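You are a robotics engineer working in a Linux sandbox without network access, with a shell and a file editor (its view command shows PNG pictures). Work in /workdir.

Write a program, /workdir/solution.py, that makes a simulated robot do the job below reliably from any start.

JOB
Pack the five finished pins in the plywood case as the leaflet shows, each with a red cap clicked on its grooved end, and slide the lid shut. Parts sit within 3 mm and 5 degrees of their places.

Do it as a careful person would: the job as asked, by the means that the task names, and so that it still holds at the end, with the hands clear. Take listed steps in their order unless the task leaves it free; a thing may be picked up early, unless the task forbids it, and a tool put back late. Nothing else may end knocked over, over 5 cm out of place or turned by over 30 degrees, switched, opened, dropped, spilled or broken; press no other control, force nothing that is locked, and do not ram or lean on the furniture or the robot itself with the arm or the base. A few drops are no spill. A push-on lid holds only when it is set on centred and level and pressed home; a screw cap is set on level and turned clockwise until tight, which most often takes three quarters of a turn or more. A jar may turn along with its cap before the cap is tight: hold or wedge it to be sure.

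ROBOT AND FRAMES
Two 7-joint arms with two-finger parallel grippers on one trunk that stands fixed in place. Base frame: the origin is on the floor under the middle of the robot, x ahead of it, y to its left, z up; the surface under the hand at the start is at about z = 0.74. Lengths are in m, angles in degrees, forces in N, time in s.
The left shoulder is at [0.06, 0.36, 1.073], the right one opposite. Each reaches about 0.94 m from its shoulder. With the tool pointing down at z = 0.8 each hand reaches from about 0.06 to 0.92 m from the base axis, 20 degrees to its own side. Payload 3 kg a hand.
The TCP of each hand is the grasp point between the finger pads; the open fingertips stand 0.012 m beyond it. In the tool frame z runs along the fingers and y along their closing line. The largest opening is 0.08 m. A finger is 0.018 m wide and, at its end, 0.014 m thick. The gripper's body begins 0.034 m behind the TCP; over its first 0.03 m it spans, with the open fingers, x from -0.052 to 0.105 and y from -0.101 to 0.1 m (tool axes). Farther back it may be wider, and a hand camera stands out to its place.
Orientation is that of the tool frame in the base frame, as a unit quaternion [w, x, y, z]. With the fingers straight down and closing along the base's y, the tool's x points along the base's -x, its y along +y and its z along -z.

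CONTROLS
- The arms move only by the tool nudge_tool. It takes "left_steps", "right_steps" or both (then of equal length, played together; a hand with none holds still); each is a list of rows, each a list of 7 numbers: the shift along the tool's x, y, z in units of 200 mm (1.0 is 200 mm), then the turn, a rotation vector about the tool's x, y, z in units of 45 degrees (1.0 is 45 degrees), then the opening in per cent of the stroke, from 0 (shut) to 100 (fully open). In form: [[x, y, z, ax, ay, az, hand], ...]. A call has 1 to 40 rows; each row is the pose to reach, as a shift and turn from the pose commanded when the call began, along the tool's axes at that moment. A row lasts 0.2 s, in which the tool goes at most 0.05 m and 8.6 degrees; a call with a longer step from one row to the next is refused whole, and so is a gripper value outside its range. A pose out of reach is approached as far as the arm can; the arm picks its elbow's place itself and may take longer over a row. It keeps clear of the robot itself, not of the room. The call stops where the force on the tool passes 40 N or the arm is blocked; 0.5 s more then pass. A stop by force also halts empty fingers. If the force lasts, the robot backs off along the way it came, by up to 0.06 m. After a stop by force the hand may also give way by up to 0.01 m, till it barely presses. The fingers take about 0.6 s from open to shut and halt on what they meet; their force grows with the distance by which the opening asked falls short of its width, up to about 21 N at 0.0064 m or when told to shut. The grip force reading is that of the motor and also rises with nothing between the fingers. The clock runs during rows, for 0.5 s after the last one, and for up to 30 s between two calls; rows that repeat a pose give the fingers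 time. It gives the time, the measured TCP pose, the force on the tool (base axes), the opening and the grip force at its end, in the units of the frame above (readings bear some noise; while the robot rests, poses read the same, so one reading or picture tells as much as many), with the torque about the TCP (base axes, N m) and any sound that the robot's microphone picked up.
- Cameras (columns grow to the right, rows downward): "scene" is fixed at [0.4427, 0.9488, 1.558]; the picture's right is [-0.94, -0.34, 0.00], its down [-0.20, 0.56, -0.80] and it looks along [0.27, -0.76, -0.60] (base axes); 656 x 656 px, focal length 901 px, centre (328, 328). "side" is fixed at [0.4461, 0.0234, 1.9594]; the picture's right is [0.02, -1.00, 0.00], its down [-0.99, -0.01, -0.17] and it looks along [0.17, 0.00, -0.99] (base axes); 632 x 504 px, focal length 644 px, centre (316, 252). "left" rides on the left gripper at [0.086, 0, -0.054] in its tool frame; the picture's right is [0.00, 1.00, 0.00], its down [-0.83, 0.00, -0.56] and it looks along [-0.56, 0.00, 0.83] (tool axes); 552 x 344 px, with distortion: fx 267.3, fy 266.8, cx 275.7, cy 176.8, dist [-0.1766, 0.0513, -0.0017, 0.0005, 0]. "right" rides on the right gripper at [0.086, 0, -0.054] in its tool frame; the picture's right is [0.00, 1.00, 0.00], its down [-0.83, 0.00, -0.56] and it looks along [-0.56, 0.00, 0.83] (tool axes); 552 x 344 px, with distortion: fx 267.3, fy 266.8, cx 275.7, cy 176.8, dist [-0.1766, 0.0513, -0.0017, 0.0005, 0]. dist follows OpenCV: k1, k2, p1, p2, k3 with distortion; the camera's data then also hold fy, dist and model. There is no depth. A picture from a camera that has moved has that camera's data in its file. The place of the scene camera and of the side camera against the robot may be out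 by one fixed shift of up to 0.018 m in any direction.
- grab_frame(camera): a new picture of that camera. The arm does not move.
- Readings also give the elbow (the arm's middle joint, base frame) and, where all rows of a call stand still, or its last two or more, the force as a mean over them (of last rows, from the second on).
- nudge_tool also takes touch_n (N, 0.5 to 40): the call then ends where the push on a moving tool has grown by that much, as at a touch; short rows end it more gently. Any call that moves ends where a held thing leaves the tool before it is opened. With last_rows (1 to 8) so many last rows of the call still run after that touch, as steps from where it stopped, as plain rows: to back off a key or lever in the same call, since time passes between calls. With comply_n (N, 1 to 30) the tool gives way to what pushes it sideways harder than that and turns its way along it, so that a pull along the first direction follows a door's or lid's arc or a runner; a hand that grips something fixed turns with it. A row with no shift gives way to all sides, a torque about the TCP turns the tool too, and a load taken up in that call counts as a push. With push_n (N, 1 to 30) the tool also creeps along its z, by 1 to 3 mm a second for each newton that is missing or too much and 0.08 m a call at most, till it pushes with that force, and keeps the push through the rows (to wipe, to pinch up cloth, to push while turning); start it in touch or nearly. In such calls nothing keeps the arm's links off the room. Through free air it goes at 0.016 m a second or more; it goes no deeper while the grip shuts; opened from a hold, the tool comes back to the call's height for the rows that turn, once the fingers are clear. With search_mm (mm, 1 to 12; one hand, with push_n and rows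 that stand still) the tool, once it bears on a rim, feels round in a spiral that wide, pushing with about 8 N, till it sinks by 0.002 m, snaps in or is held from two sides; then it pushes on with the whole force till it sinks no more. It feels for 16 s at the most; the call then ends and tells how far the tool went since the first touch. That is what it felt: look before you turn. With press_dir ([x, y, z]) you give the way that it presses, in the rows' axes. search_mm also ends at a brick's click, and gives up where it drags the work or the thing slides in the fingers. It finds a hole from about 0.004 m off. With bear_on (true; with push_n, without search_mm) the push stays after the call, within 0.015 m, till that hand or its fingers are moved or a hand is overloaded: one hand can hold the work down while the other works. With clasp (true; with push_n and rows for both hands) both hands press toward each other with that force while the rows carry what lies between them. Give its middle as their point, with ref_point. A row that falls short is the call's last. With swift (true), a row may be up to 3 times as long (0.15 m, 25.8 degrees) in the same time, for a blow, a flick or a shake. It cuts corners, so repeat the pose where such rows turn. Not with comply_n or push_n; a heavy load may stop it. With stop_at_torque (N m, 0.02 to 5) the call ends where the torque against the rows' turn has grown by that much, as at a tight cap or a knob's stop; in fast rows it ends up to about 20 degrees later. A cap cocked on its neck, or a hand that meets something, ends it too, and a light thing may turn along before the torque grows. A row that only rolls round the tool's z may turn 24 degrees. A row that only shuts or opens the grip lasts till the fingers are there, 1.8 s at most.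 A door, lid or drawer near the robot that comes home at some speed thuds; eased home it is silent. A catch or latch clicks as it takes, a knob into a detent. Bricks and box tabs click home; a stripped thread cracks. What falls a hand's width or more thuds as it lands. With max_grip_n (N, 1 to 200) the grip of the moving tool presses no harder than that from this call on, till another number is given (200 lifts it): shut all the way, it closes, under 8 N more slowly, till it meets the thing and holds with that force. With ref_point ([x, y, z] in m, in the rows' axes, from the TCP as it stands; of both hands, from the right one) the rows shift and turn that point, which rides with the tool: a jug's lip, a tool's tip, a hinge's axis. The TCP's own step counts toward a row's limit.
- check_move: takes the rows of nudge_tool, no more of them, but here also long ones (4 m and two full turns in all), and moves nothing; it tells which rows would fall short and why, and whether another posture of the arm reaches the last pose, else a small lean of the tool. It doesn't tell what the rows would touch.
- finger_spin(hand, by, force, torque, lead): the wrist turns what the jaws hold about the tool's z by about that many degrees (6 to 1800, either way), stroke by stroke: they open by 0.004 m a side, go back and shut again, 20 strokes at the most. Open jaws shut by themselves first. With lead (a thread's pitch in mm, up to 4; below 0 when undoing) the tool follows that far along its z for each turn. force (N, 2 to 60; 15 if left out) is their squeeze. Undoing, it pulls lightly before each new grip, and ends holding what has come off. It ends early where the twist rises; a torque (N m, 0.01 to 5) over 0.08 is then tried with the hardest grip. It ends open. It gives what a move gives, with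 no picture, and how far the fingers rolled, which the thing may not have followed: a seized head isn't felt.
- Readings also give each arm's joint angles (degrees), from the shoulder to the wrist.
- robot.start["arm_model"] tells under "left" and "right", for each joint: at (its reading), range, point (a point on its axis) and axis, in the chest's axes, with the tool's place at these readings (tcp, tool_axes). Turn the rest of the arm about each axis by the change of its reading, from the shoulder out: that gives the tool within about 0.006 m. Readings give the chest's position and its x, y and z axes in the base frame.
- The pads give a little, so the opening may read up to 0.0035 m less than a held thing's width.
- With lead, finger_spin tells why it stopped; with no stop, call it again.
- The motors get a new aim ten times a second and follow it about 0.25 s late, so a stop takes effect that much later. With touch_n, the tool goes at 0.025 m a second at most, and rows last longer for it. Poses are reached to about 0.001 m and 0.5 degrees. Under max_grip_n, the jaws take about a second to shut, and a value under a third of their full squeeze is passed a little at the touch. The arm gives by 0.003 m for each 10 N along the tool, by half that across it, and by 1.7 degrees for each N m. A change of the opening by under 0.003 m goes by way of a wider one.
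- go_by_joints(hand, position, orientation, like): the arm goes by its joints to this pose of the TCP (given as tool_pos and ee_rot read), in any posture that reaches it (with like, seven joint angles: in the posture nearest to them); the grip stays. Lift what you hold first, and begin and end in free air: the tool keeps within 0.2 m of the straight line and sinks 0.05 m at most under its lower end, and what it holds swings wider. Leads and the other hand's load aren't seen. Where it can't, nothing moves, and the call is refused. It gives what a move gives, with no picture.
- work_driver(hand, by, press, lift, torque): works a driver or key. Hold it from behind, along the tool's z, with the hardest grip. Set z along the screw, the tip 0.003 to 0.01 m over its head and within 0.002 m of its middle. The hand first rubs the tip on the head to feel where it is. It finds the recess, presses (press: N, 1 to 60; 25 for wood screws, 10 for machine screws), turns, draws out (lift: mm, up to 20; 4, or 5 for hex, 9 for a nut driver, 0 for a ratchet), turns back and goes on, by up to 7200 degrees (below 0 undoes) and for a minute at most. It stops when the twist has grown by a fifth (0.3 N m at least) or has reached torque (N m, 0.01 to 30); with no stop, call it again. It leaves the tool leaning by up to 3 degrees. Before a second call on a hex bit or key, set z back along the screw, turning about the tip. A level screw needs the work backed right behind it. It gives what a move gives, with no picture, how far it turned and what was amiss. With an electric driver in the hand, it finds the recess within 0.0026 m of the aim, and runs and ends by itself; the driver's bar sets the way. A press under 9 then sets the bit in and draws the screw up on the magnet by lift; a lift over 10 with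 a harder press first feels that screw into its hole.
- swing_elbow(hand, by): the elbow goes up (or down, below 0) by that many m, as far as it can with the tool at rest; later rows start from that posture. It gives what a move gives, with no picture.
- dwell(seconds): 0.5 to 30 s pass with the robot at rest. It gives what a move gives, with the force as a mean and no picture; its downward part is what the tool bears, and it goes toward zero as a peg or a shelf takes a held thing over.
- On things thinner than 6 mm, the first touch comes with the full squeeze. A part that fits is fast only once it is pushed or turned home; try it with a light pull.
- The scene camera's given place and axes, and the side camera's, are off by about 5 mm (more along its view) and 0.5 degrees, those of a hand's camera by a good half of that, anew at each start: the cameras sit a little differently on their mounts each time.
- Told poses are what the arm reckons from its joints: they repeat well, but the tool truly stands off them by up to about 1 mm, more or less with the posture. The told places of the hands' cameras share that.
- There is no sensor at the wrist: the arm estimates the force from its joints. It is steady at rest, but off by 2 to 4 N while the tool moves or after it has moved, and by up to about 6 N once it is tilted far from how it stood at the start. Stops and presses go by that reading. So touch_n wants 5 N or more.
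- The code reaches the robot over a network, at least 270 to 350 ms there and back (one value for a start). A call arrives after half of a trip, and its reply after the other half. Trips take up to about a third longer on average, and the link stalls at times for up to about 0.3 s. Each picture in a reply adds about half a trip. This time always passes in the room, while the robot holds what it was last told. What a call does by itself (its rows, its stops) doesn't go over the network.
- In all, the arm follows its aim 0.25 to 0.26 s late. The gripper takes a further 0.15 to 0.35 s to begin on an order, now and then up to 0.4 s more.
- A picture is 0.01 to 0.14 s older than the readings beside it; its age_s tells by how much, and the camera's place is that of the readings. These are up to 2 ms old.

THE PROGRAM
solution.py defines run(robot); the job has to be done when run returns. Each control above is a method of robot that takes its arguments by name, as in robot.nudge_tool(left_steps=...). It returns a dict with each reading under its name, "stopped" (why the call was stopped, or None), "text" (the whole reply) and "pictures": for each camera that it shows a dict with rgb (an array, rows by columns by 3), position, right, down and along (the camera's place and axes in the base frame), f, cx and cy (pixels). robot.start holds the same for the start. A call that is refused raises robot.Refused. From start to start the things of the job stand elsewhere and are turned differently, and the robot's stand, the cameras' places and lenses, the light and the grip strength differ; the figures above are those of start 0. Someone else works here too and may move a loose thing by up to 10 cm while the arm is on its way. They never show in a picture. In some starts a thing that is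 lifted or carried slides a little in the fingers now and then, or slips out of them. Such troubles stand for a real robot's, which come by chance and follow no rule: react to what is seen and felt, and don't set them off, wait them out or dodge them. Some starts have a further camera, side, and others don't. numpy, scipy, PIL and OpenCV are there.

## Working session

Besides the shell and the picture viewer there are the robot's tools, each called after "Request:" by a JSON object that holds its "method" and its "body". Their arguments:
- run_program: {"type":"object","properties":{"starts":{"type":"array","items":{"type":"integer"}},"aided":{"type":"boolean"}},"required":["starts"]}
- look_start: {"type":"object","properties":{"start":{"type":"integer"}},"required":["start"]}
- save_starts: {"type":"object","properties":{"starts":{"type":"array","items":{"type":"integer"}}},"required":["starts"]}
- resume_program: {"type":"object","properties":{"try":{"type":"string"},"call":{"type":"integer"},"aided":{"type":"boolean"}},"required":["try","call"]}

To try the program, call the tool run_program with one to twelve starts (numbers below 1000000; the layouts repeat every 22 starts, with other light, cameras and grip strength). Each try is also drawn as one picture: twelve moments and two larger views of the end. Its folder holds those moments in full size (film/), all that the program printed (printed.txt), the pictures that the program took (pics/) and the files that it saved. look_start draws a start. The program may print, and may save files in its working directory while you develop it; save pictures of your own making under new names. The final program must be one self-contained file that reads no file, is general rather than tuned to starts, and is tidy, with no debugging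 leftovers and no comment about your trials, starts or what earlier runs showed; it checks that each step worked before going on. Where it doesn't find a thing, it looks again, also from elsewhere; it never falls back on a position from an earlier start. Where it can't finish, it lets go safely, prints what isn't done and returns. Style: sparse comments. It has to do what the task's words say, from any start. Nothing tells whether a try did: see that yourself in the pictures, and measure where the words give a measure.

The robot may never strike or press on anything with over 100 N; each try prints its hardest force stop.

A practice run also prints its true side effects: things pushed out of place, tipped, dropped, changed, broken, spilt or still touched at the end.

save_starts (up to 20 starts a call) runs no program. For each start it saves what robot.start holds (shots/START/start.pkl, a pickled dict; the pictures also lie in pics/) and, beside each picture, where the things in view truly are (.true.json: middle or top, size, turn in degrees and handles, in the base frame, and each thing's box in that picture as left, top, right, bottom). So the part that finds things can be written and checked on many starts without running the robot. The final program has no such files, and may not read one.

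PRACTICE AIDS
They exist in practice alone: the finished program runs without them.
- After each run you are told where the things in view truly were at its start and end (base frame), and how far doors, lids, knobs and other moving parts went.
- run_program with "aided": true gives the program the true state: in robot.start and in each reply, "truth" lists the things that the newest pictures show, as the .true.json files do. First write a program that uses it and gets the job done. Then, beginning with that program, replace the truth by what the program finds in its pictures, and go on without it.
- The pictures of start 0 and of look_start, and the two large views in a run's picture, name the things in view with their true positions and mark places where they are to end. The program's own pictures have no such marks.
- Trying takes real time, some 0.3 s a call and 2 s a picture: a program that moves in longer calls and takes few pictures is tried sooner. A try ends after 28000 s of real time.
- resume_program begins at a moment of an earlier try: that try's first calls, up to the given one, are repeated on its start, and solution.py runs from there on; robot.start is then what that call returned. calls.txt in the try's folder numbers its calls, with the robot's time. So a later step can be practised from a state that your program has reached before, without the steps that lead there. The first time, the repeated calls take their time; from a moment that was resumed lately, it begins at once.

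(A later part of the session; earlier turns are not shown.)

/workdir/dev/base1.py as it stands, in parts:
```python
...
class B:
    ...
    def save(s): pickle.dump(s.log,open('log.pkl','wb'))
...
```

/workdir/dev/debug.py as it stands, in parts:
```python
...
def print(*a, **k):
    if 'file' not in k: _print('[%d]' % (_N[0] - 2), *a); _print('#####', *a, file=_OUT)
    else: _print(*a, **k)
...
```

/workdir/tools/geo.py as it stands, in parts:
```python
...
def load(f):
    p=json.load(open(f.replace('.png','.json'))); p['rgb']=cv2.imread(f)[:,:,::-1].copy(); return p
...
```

View /workdir/runs/064_start320/film.png

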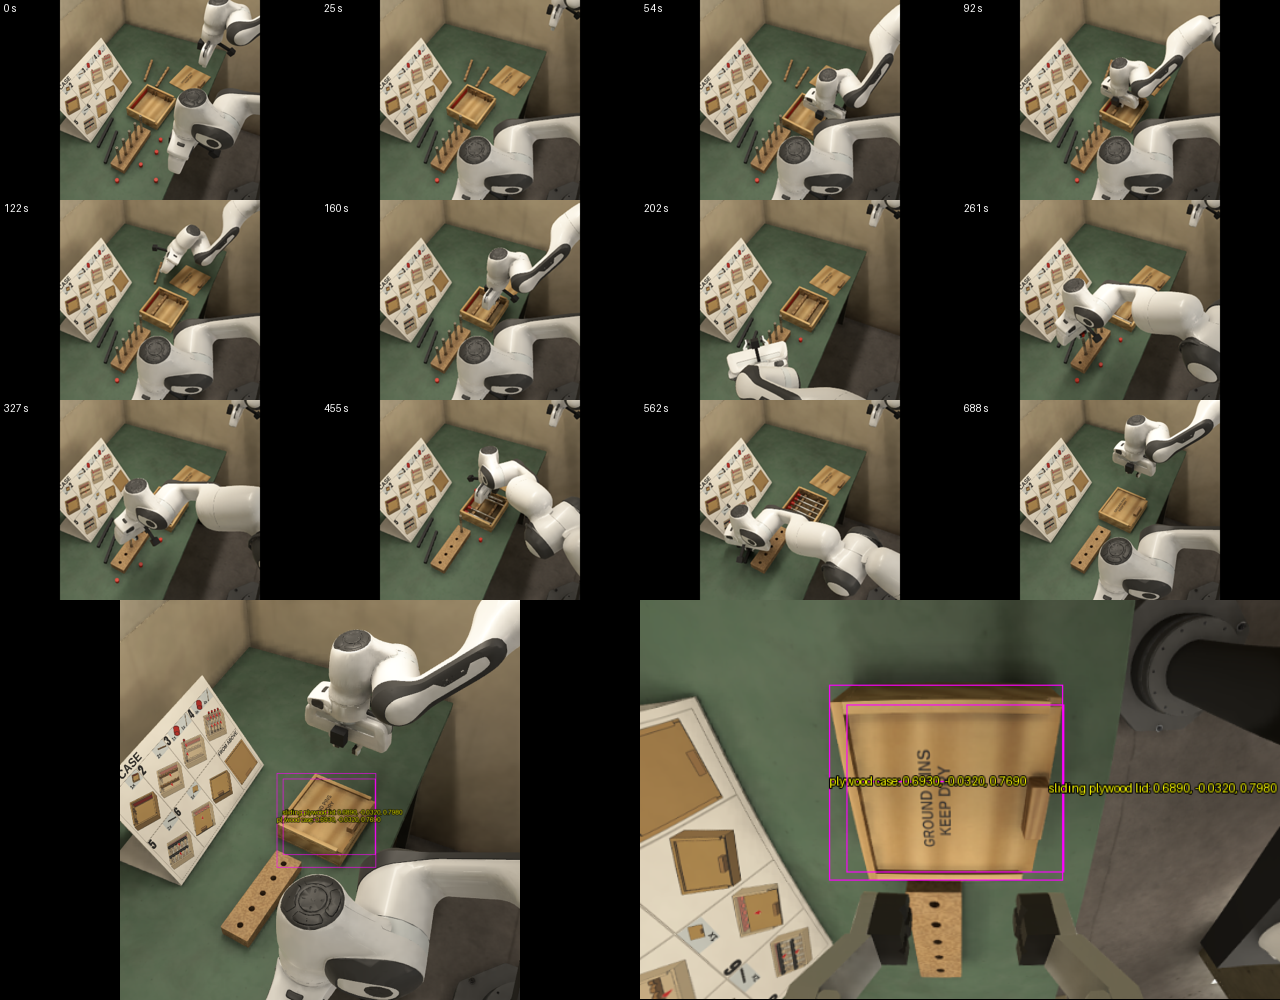

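```bash
cd /workdir; cat src/h_job.py
```

```text
# ---------------------------------------------------------------- moving about and looking

# Hand poses for looking: x, y toward the arm's own side, height, yaw toward that side.
CASE_VIEWS = [(660, 20, 290, 0), (740, 110, 230, 75), (790, 150, 230, 145)]
TABLE_VIEWS = [(800, 330, 260, 90), (545, 240, 280, 0), (660, 20, 290, 0), (760, 260, 290, 10), (600, 330, 260, 90),
               (700, 400, 300, 50), (700, 200, 260, 150)]
TABLE_PATCHES = [(x, y, TABLE + 30) for y in (100, -100, 300, -300, 480, -480) for x in (620, 840)]
SIDE_POSTURE, LAYING_POSTURE = (-35, 55, 40, 105, 135, 50, -25), (22, 60, 13, 70, -15, 51, -142)
REST_POSTURE, SWING_LEVEL = (0, -10, 0, 135, 0, 55, 0), TABLE + 290


class Scout:
    def __init__(self, robot):
        self.left, self.right, self.bench = Arm(robot, 'left'), Arm(robot, 'right'), Bench()
        self.sides = {self.left: ('block', 'black comb', 'cap', 'capped pin'), self.right: ('case', 'lid', 'beech comb')}
        self.leads = {kind: [] for kind in KIT}

    def other(self, arm):
        return self.left if arm is self.right else self.right

    def arm_for(self, kind):
        return self.left if kind in self.sides[self.left] else self.right

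    def park(self, arm):
        if apart(arm.tool, arm.rest) > 10 and not arm.wound_up():
            arm.travel(arm.rest, TABLE + 280)
        if arm.wound_up():
            arm.rise(SWING_LEVEL)
            arm.swing(arm.rest, REST_POSTURE, 1 + (apart(arm.tool, arm.rest) > 50))

    def upright(self, arm):
        if arm.tool[2, 2] > -0.5:
            arm.rise(SWING_LEVEL)
            arm.swing(at((690, 100, SWING_LEVEL), pitched(0, 0)), LAYING_POSTURE)

    def go(self, arm, goal, level=None):
        self.park(self.other(arm))
        if arm.wound_up():
            self.park(arm)
        arm.travel(goal, level or self.bench.level(arm.tool, goal))

    def look_from(self, arm, tool, level=None):
        if not arm.load:
            arm.jaws = 80.0
        self.go(arm, tool, level)
        return arm.look()

    def view(self, arm, x, y, height, yaw):
        return self.look_from(arm, on_table(x, arm.sign * y, -arm.sign * yaw) @ shift(z=height) @ DOWN, TABLE + 225)

    def calibrate(self, arm):
        shots = [self.view(arm, *view) for view in CASE_VIEWS]
        for shot in shots:
            for seen in find(shot, arm.table, 'case', (760, 0), 300)[:1]:
                mount, case, scatter = calibrate(shots, seen.pose)
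                if case.score > 0.65 and scatter < 0.6:
                    arm.mount = mount
                    self.bench.loose = [thing for thing in self.bench.loose if thing.kind != 'case'] + [case]
                    return
        raise Setback('the case is not plain to see')

    def survey(self, arm, kinds):
        shots = []
        for view in TABLE_VIEWS:
            if any(map(self.bench.missing, kinds)):
                shots.append(self.view(arm, *view))
                self.bench.collect(shots[-1], arm.table, kinds)
        return shots

    def doubt(self, thing):
        """Note that a part has to be looked for anew; the case and the block are looked for at once."""
        bench, kind = self.bench, thing.kind
        thing = thing if kind in STRAYS else bench.one(kind)
        bench.loose = [other for other in bench.loose if other is not thing]
        if kind in STRAYS:
            self.leads[kind] = [(*thing.middle()[:2, 3], TABLE + 30)] + self.leads[kind][:1]
            return
        try:
            self.survey(self.arm_for(kind), [kind])
            self.survey(self.other(self.arm_for(kind)), [kind])
        finally:
            bench.loose += [thing] * bench.missing(kind)

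    def review(self, shots, parts=()):
        """Whether those packed parts, and the packed pins in plain view, sit in their places."""
        bench, before = self.bench, len(self.bench.packed)
        for part in list(bench.packed):
            there = Thing(part.kind, bench.one('case').pose @ part.pose)
            axis = apply(there.pose, [(6, 0, z) for z in range(5, 150, 10)])
            plain = part.kind == 'capped pin' and any(shot.sees(axis, bench.around(part)).mean() > 0.7 for shot in shots)
            if (plain or part in parts) and not bench.sits(shots, part):
                bench.packed.remove(part)
                self.doubt(there)
        return len(bench.packed) == before

    def look_round(self, place, height):
        """Three pictures of a place from different sides, from no lower than the height."""
        arm, shots = self.left if place[1] > -30 else self.right, []
        for yaw in (0, 75, 150):
            tools = [on_table(min(place[0], 850), place[1], -arm.sign * yaw) @ shift(-0.22 * h, 0, h) @ DOWN
                     for h in range(height, 331, 15)]
            tool = next(tool for tool in map(arm.within_reach, tools) if clearance(tool, 80, self.bench.cloud()) > 40)
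            shots.append(self.look_from(arm, tool, max(tool[2, 3], self.bench.level(arm.tool, tool))))
        for thing in self.bench.loose:
            if np.hypot(*thing.pose[:2, 3] - place[:2]) < 250:
                with suppress(Setback):
                    self.bench.confirm(arm, thing, 6, max(shots, key=lambda shot: shot.sees(thing.cloud()).mean()))
        return shots, arm.table

    def hunt(self, kind):
        """Look for a missing part where it was last, then all over the table: from afar first, then closely."""
        bench = self.bench
        for place in self.leads[kind] + TABLE_PATCHES:
            seen = find_stray(*self.look_round(place, 260), kind, place, bench.around())
            if seen or place in self.leads[kind]:
                place = (*seen.middle()[:2, 3], place[2]) if seen else place
                shots, table = self.look_round(place, 135)
                if not bench.claim(shots, table, kind):
                    seen = find_stray(shots, table, kind, place, bench.around())
                    if not seen:
                        continue
                    bench.loose.append(seen)
                return self.review(shots)
        raise Impasse(f'a {kind} is nowhere to be seen')

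    def account(self):
        """Find whatever is not accounted for."""
        for arm, kinds in self.sides.items():
            if arm.mount is ORIGIN:
                self.calibrate(arm)
                for shot in self.survey(arm, kinds)[:1]:
                    self.bench.leaflet = np.r_[self.bench.leaflet, leaflet_front(shot, arm.table, self.bench.around())]
        if self.bench.missing('block'):
            self.survey(self.right, ['block'])
            self.survey(self.left, ['block'])
        if self.bench.missing('block'):
            raise Impasse('the block with the pins is nowhere to be seen')
        for kind in STRAYS:
            while self.bench.missing(kind) > 0:
                self.hunt(kind)


# ---------------------------------------------------------------- taking and putting down

class Handler(Scout):
    def __init__(self, robot):
        super().__init__(robot)
        self.tools, self.home, self.shunned = work_tools(self.left, self.right), None, []

    def choose_grasp(self, things):
        arm = self.arm_for(things[0].kind)
        grasps = [best_grasp(hand, thing, self.bench.cloud(thing), self.shunned)
                  for thing in things for hand in ([arm] if thing.stands() and thing.pose[1, 3] * arm.sign > 0 else self.sides)]
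        return max(filter(None, grasps), key=lambda grasp: grasp.merit + 12 * (grasp.arm is arm), default=None)

    def grasp(self, arm, thing, use=None):
        """Look at a thing from just above it and close the fingers on it."""
        for _ in range(4):
            grasp = best_grasp(arm, thing, self.bench.cloud(thing), self.shunned, use)
            if not grasp:
                raise Setback(f'the {thing.kind} cannot be grasped where it is')
            before, arm.jaws = thing.pose, grasp.hold.opening
            self.go(arm, thing.pose @ grasp.hold.tool @ shift(z=-50))
            self.bench.confirm(arm, thing, 6)
            if apart(before, thing.pose) < 4:
                break
        else:
            raise Setback(f'the {thing.kind} does not stay where it is', thing)
        tool = thing.pose @ grasp.hold.tool
        try:
            arm.move(tool @ shift(z=-28))
            if not arm.move(tool, step=5, touch=10):
                raise Setback(f'the fingers met something by the {thing.kind}')
            arm.close_on(copy(grasp.hold.load))
        except Setback as setback:
            self.shunned.append(tool)
            raise Setback(str(setback), thing) from None
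        if not arm.load.handy:
            self.shunned.append(tool)

    def take(self, arm, thing, use=None):
        self.grasp(arm, thing, use)
        self.bench.loose.remove(thing)
        self.lift(arm)

    def lift(self, arm):
        if arm.load.kind == 'lid':
            case = self.bench.one('case').pose
            x, y, z = (inv(case) @ arm.held().pose)[:3, 3]
            if -163 < x < 15 and abs(y) < 8 and abs(z - LEDGE) < 4:
                arm.move(case @ shift(x=-166 - x) @ inv(case) @ arm.tool, step=5, touch=20)
        arm.move(arm.within_reach(raised(arm.tool, 40)), step=20)

    def check_load(self, arm, shot):
        """Measure how the load sits between the fingers."""
        seen, slips = fit_held(shot, arm.load.kind, arm.load.grip)
        if seen.score < SLIPS[seen.kind].least:
            raise Setback(f'the {seen.kind} is not plain to see in the fingers')
        arm.load.grip = inv(arm.tool) @ seen.pose
        if np.any(slips > (13, 4.5, 8)):
            raise Setback(f'the {seen.kind} has shifted in the fingers')

    def put_down(self, arm, case_goal=None, use=None):
        tool = free_spot(self.bench, arm, self.bench.one('case').pose if case_goal is None else case_goal, use)
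        self.go(arm, raised(tool, 20))
        arm.move(raised(tool, -0.5), step=4, touch=8)
        part = Thing(arm.load.kind, squared(arm.load.kind, tool @ arm.load.grip, 12))
        arm.let_go(10)
        self.bench.loose.append(part)
        if part.kind == 'cap' and not part.stands():
            self.doubt(part)

    def hand_over(self, giver):
        """Pass a comb that is held from its side or from below to the other hand."""
        taker, kind = self.other(giver), giver.load.kind
        giving, taking, load = meeting(giver, taker)
        self.go(giver, giving, giving[2, 3] + 40)
        taker.jaws = load.width + 24
        taker.travel(taking @ shift(z=-55), TABLE + 280)
        seen = fit([taker.look()], kind, giver.held().pose, (2, 4, 2, 3, 1, 3), (3, 8, 3, 0, 0, 0), SHAPES[kind].middle)
        if seen.score > SEARCHES[kind].least:
            taking = seen.pose @ inv(giver.held().pose) @ taking
        taker.move(taking @ shift(z=-28))
        if not taker.move(taking, step=5, touch=10):
            raise Setback(f'the fingers met something by the {kind}')
        taker.close_on(load)
        giver.let_go(24, 60)
        self.park(giver)
        return taker

    def rake(self, bar):
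        """Draw a bar that is out of reach nearer with the tips of the open fingers. False if there is no way."""
        arm, bench = self.left if bar.middle()[1, 3] > 0 else self.right, self.bench
        plan = rake_plan(arm, bar, bench)
        if plan:
            self.look_from(arm, shift(-45, 0, 65) @ hook(bar, *plan[:3]))
            bench.confirm(arm, bar, 6)
            plan = rake_plan(arm, bar, bench)
        if not plan:
            return False
        along, skew, pitch, move = plan
        start = hook(bar, along, skew, pitch, HOOK_GAP)
        arm.move(shift(-20, 0, 50) @ start, raised(start, 22))
        if not arm.move(start, step=5, touch=8):
            raise Setback(f'the fingers met something behind the {bar.kind}', bar)
        if skew:
            arm.move(hook(bar, along, skew, pitch, -SKEW_PULL), step=4, touch=20)
        else:
            way = [hook(dragged(bar, slid(ORIGIN, move, t)), along, 0, pitch + t * (30 - pitch)) for t in (0, 0.3, 0.6, 1)]
            arm.move(*way, step=5, touch=20)
        bar.pose = dragged(bar, move).pose
        arm.move(shift(2, 0, 3) @ arm.tool, raised(arm.tool, 50), shift(-45, 0, 70) @ arm.tool, step=20)
        bench.confirm(arm, bar, 8)
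        return True

    def fish(self, bar):
        """Draw a black comb that the fingers cannot reach nearer with the one from the case. False if there is no way."""
        arm, bench = self.left, self.bench
        plan = bar.kind == 'black comb' and bench.packed and bench.packed[-1].kind == bar.kind and rod_plan(arm, bar, bench)
        if not plan:
            return False
        skew, pull = plan
        bench.loose.append(Thing(bar.kind, bench.one('case').pose @ bench.packed.pop().pose))
        self.take(arm, bench.loose[-1])
        self.put_down(arm, use='rod')
        self.take(arm, bench.loose[-1], 'rod')
        self.hover(arm, bar, lambda: shift(-30, 0, 95) @ arm.holding(rod_over(arm, bar, skew, 0)))
        start = arm.holding(rod_over(arm, bar, skew, ROD_SLOPE))
        arm.move(arm.within_reach(raised(start, 30)), step=15)
        if not arm.move(start, shift(*pull) @ start, step=5, touch=10):
            raise Setback(f'the hand met something while it drew the {bar.kind} nearer', bar)
        bar.pose = shift(*pull) @ bar.pose
        arm.move(raised(arm.tool, 50), step=15)
        self.put_down(arm)
        self.doubt(bar)
        return True

    def drag(self, thing):
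        """Slide a thing out into the open with the shut fingers bearing on it. False if there is no way."""
        plan = drag_plan(self.sides, thing, self.bench)
        if not plan:
            return False
        arm, start, slide = plan
        arm.jaws = 0.0
        self.go(arm, raised(start, 25))
        self.doubt(thing)
        if not arm.move(raised(start, -6), step=3, touch=6):
            arm.move(shift(*slide) @ arm.tool, step=6, push_n=8, press_dir=(-arm.tool[2, :3]).tolist())
            self.doubt(Thing(thing.kind, shift(*slide) @ thing.pose))
        arm.move(arm.within_reach(raised(arm.tool, 40)), step=20)
        return True

    def make_room(self, thing):
        """Slide the case away from a thing that it hems in. False if there is no way."""
        goal = place_apart(self.right, thing, self.bench)
        if goal is None:
            return False
        self.slide_case(goal)
        self.doubt(thing)
        return True

    def tackle(self, things):
        """Take one of the things, or get nearer to that. False if there is no way."""
        grasp, nearest = self.choose_grasp(things), min(things, key=lambda thing: thing.middle()[0, 3])
        if (not grasp or grasp.hold.cost > AWKWARD) and self.rake(nearest):
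            return True
        if not grasp:
            return self.make_room(nearest) or self.drag(nearest) or self.fish(nearest)
        self.take(grasp.arm, grasp.thing)
        return True

    def fetch(self, kind):
        """Get a part into a hand as it has to be held for packing; returns that arm. What has fallen comes first."""
        for _ in range(10):
            self.account()
            things = self.bench.all(kind)
            groups = [[thing for thing in things if thing.stands() == stands] for stands in (False, True)]
            if not any(map(self.tackle, filter(None, groups))):
                raise Setback(f'no {kind} can be grasped where it is', *things[:1])
            for arm in [arm for arm in self.sides if arm.load]:
                while arm.load.pass_on:
                    arm = self.hand_over(arm)
                if arm.load.handy:
                    return arm
                self.put_down(arm)
        raise Setback(f'no {kind} can be grasped as it has to be')

    def slide_case(self, goal):
        case = self.bench.one('case')
        grasp, before = self.choose_grasp([case]), case.pose
        if not grasp:
            raise Setback('the case cannot be grasped where it is', case)
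        arm = grasp.arm
        self.grasp(arm, case)
        if apart(before, case.pose) < 10 or not in_the_way([t for t in self.bench.loose if t is not case], case.pose, goal):
            self.home = case.pose if self.home is None else self.home
            arm.move(raised(arm.holding(goal), 0.5), step=12)
            case.pose = goal
        arm.let_go(20)
        arm.move(arm.within_reach(case.pose @ across(arm, -30, 0, 130)))
        self.bench.confirm(arm, case, 12)

    def bring_case(self):
        """Get the case to where both arms reach all of it."""
        case = self.bench.one('case')
        for _ in range(10):
            if workable(self.bench, self.tools, case.pose, 8):
                return case
            goal, blockers = work_place(self.bench, self.tools)
            if not blockers:
                self.slide_case(goal)
            elif any(self.tackle([thing]) for thing in blockers):
                self.empty_hands(goal)
                self.account()
            else:
                raise Setback(f"the {blockers[0].kind} cannot be taken out of the case's way", blockers[0])
        raise Setback('the case does not stay within reach')

    def hover(self, arm, thing, over):
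        """Hold the load over a thing and measure both; over() gives the tool's pose."""
        for _ in range(3):
            before = thing.pose
            if thing.kind == 'case' and not workable(self.bench, self.tools, before, 10):
                raise Setback('the case is out of reach')
            self.go(arm, over())
            shot = arm.look()
            self.check_load(arm, shot)
            self.bench.confirm(arm, thing, 4, shot)
            if apart(before, thing.pose) < 6:
                return shot
        raise Setback(f'the {thing.kind} does not stay where it is', thing)

    def draw_back(self):
        """Bring the hands clear. They keep a part that they hold."""
        for arm in sorted(self.sides, key=lambda arm: bool(arm.load)):
            if arm.tool[2, 3] < TABLE + 220:
                if arm.load and arm.load.kind != 'case':
                    self.lift(arm)
                else:
                    arm.let_go(10 if arm.jaws == 0 else 0, 30)
                arm.rise(TABLE + 225)
            self.upright(arm)
            if arm.at_a_limit():
                arm.swing(arm.rest, REST_POSTURE, 1)

    def empty_hands(self, case_goal=None):
        for arm in self.sides:
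            if arm.load:
                self.put_down(arm, case_goal)
```

```bash
cd /workdir; ./py - <<'EOF'
from PIL import Image
import glob
fs=sorted(glob.glob('runs/064_start320/pics/*_right.png'))
print([f.split('/')[-1] for f in fs[:10]], [f.split('/')[-1] for f in fs[-4:]])
ims=[Image.open(f) for f in fs[1:9]]+[Image.open(fs[-1])]
W=Image.new('RGB',(552*3,344*3))
for i,im in enumerate(ims): W.paste(im,(552*(i%3),344*(i//3)))
W.save('view/a.png')
import json,numpy as np
for f in fs[1:9]+fs[-2:]:
    j=json.load(open(f.replace('.png','.json'))); print(f.split('/')[-1],np.round(j['position'],3))
EOF
sed -n 1,200p src/g_plans.py | grep -n "def in_the_way" -A22
```

```text
['000_right.png', '016_right.png', '019_right.png', '021_right.png', '024_right.png', '026_right.png', '029_right.png', '040_right.png', '042_right.png', '050_right.png'] ['340_right.png', '347_right.png', '349_right.png', '357_right.png']
016_right.png [ 0.574 -0.02   1.084]
019_right.png [ 0.717 -0.194  1.023]
021_right.png [ 0.861 -0.199  1.023]
024_right.png [ 0.799 -0.417  1.052]
026_right.png [ 0.663 -0.099  0.892]
029_right.png [ 0.566 -0.076  0.891]
040_right.png [ 0.651 -0.113  0.924]
042_right.png [ 0.794 -0.351  0.864]
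349_right.png [ 0.446 -0.094  0.875]
357_right.png [ 0.669 -0.186  1.023]
105:def in_the_way(things, start, end, margin=6):
106-    """The things that hinder the case's slide or would be boxed in by it."""
107-    size, way = SHAPES['case'].size, [slid(start, end, part) for part in (0.2, 0.4, 0.6, 0.8)]
108-    return [thing for thing in things if any(covers(pose, size, thing.cloud(), margin) for pose in way)
109-            or covers(end, size, thing.cloud(), margin + (36 if thing.kind == 'cap' else 4))]
110-
111-
112-def work_place(bench, tools):
113-    """Where both arms reach all of the case, and the things that have to make way."""
114-    case, best = bench.one('case'), (1e4, None, None)
115-    others = [thing for thing in bench.loose if thing is not case]
116-    places = [on_table(*place) for place in product(range(630, 731, 10), range(-120, 61, 10), range(-24, 25, 6))]
117-    efforts = [np.abs(untwist(inv(pose) @ case.pose)) @ [0.25, 0.5, 0, 0, 0, 1.5] for pose in places]
118-    for effort, pose in sorted(zip(efforts, places), key=lambda pair: pair[0]):
119-        if effort < best[0] and workable(bench, tools, pose):
120-            blockers = in_the_way(others, case.pose, pose)
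121-            cost = effort + sum({'block': 1e4, 'lid': 200}.get(thing.kind, 60) for thing in blockers)
122-            best = min(best, (cost, pose, blockers), key=lambda plan: plan[0])
123-    if best[1] is None:
124-        raise Setback('there is no room for the case within reach')
125-    return best[1:]
126-
127-
```

View /workdir/view/a.png

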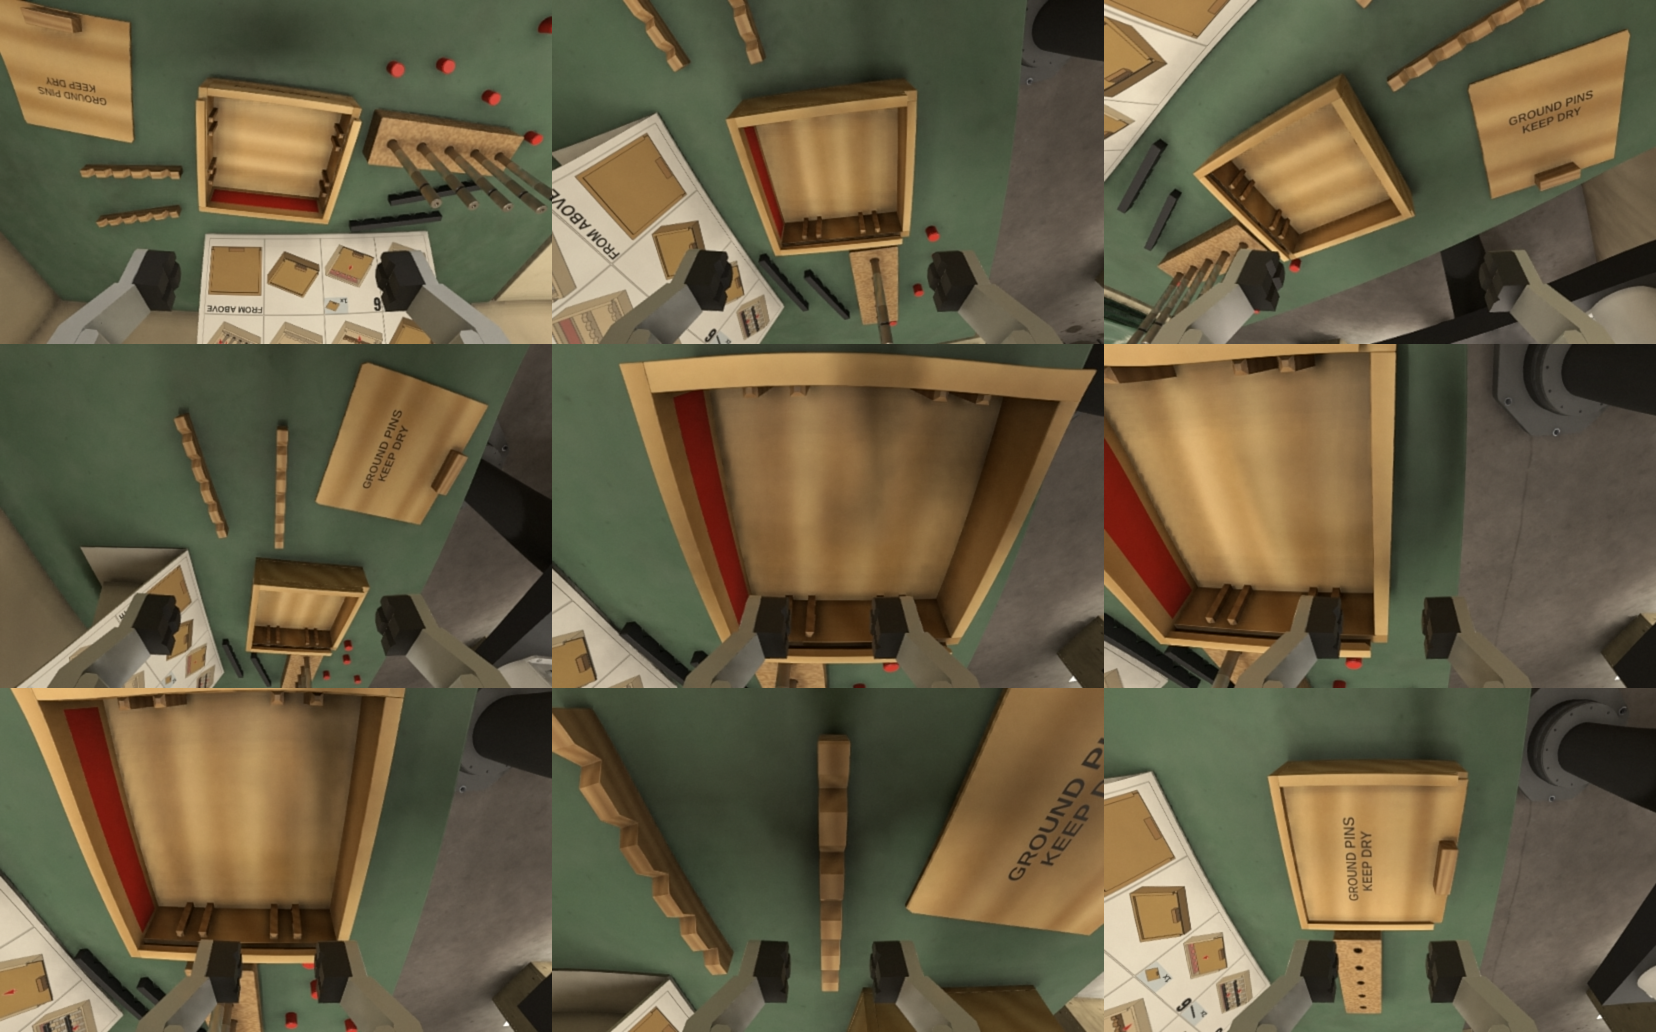

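```bash
cd /workdir; ./py - <<'EOF'
from PIL import Image, ImageDraw
import glob,json,numpy as np
def sheet(run,sel,out):
    fs=sorted(f for f in glob.glob(f'runs/{run}/pics/*.png') if f.endswith(('_left.png','_right.png')))
    fs=[f for f in fs if sel(int(f.split('/')[-1][:3]))]
    C=5; w,h=331,206
    W=Image.new('RGB',(w*C,h*((len(fs)+C-1)//C)))
    for i,f in enumerate(fs):
        im=Image.open(f).resize((w,h)); ImageDraw.Draw(im).text((3,3),f.split('/')[-1],fill=(255,255,0)); W.paste(im,(w*(i%C),h*(i//C)))
    W.save(out); print(run,len(fs))
sheet('064_start316',lambda n: 30<n<100 or 285<n<365,'view/a.png')
sheet('064_start319',lambda n: 85<n<290,'view/b.png')
sheet('064_start325',lambda n: 270<n<365,'view/c.png')
EOF
```

```text
064_start316 26
064_start319 24
064_start325 22
```

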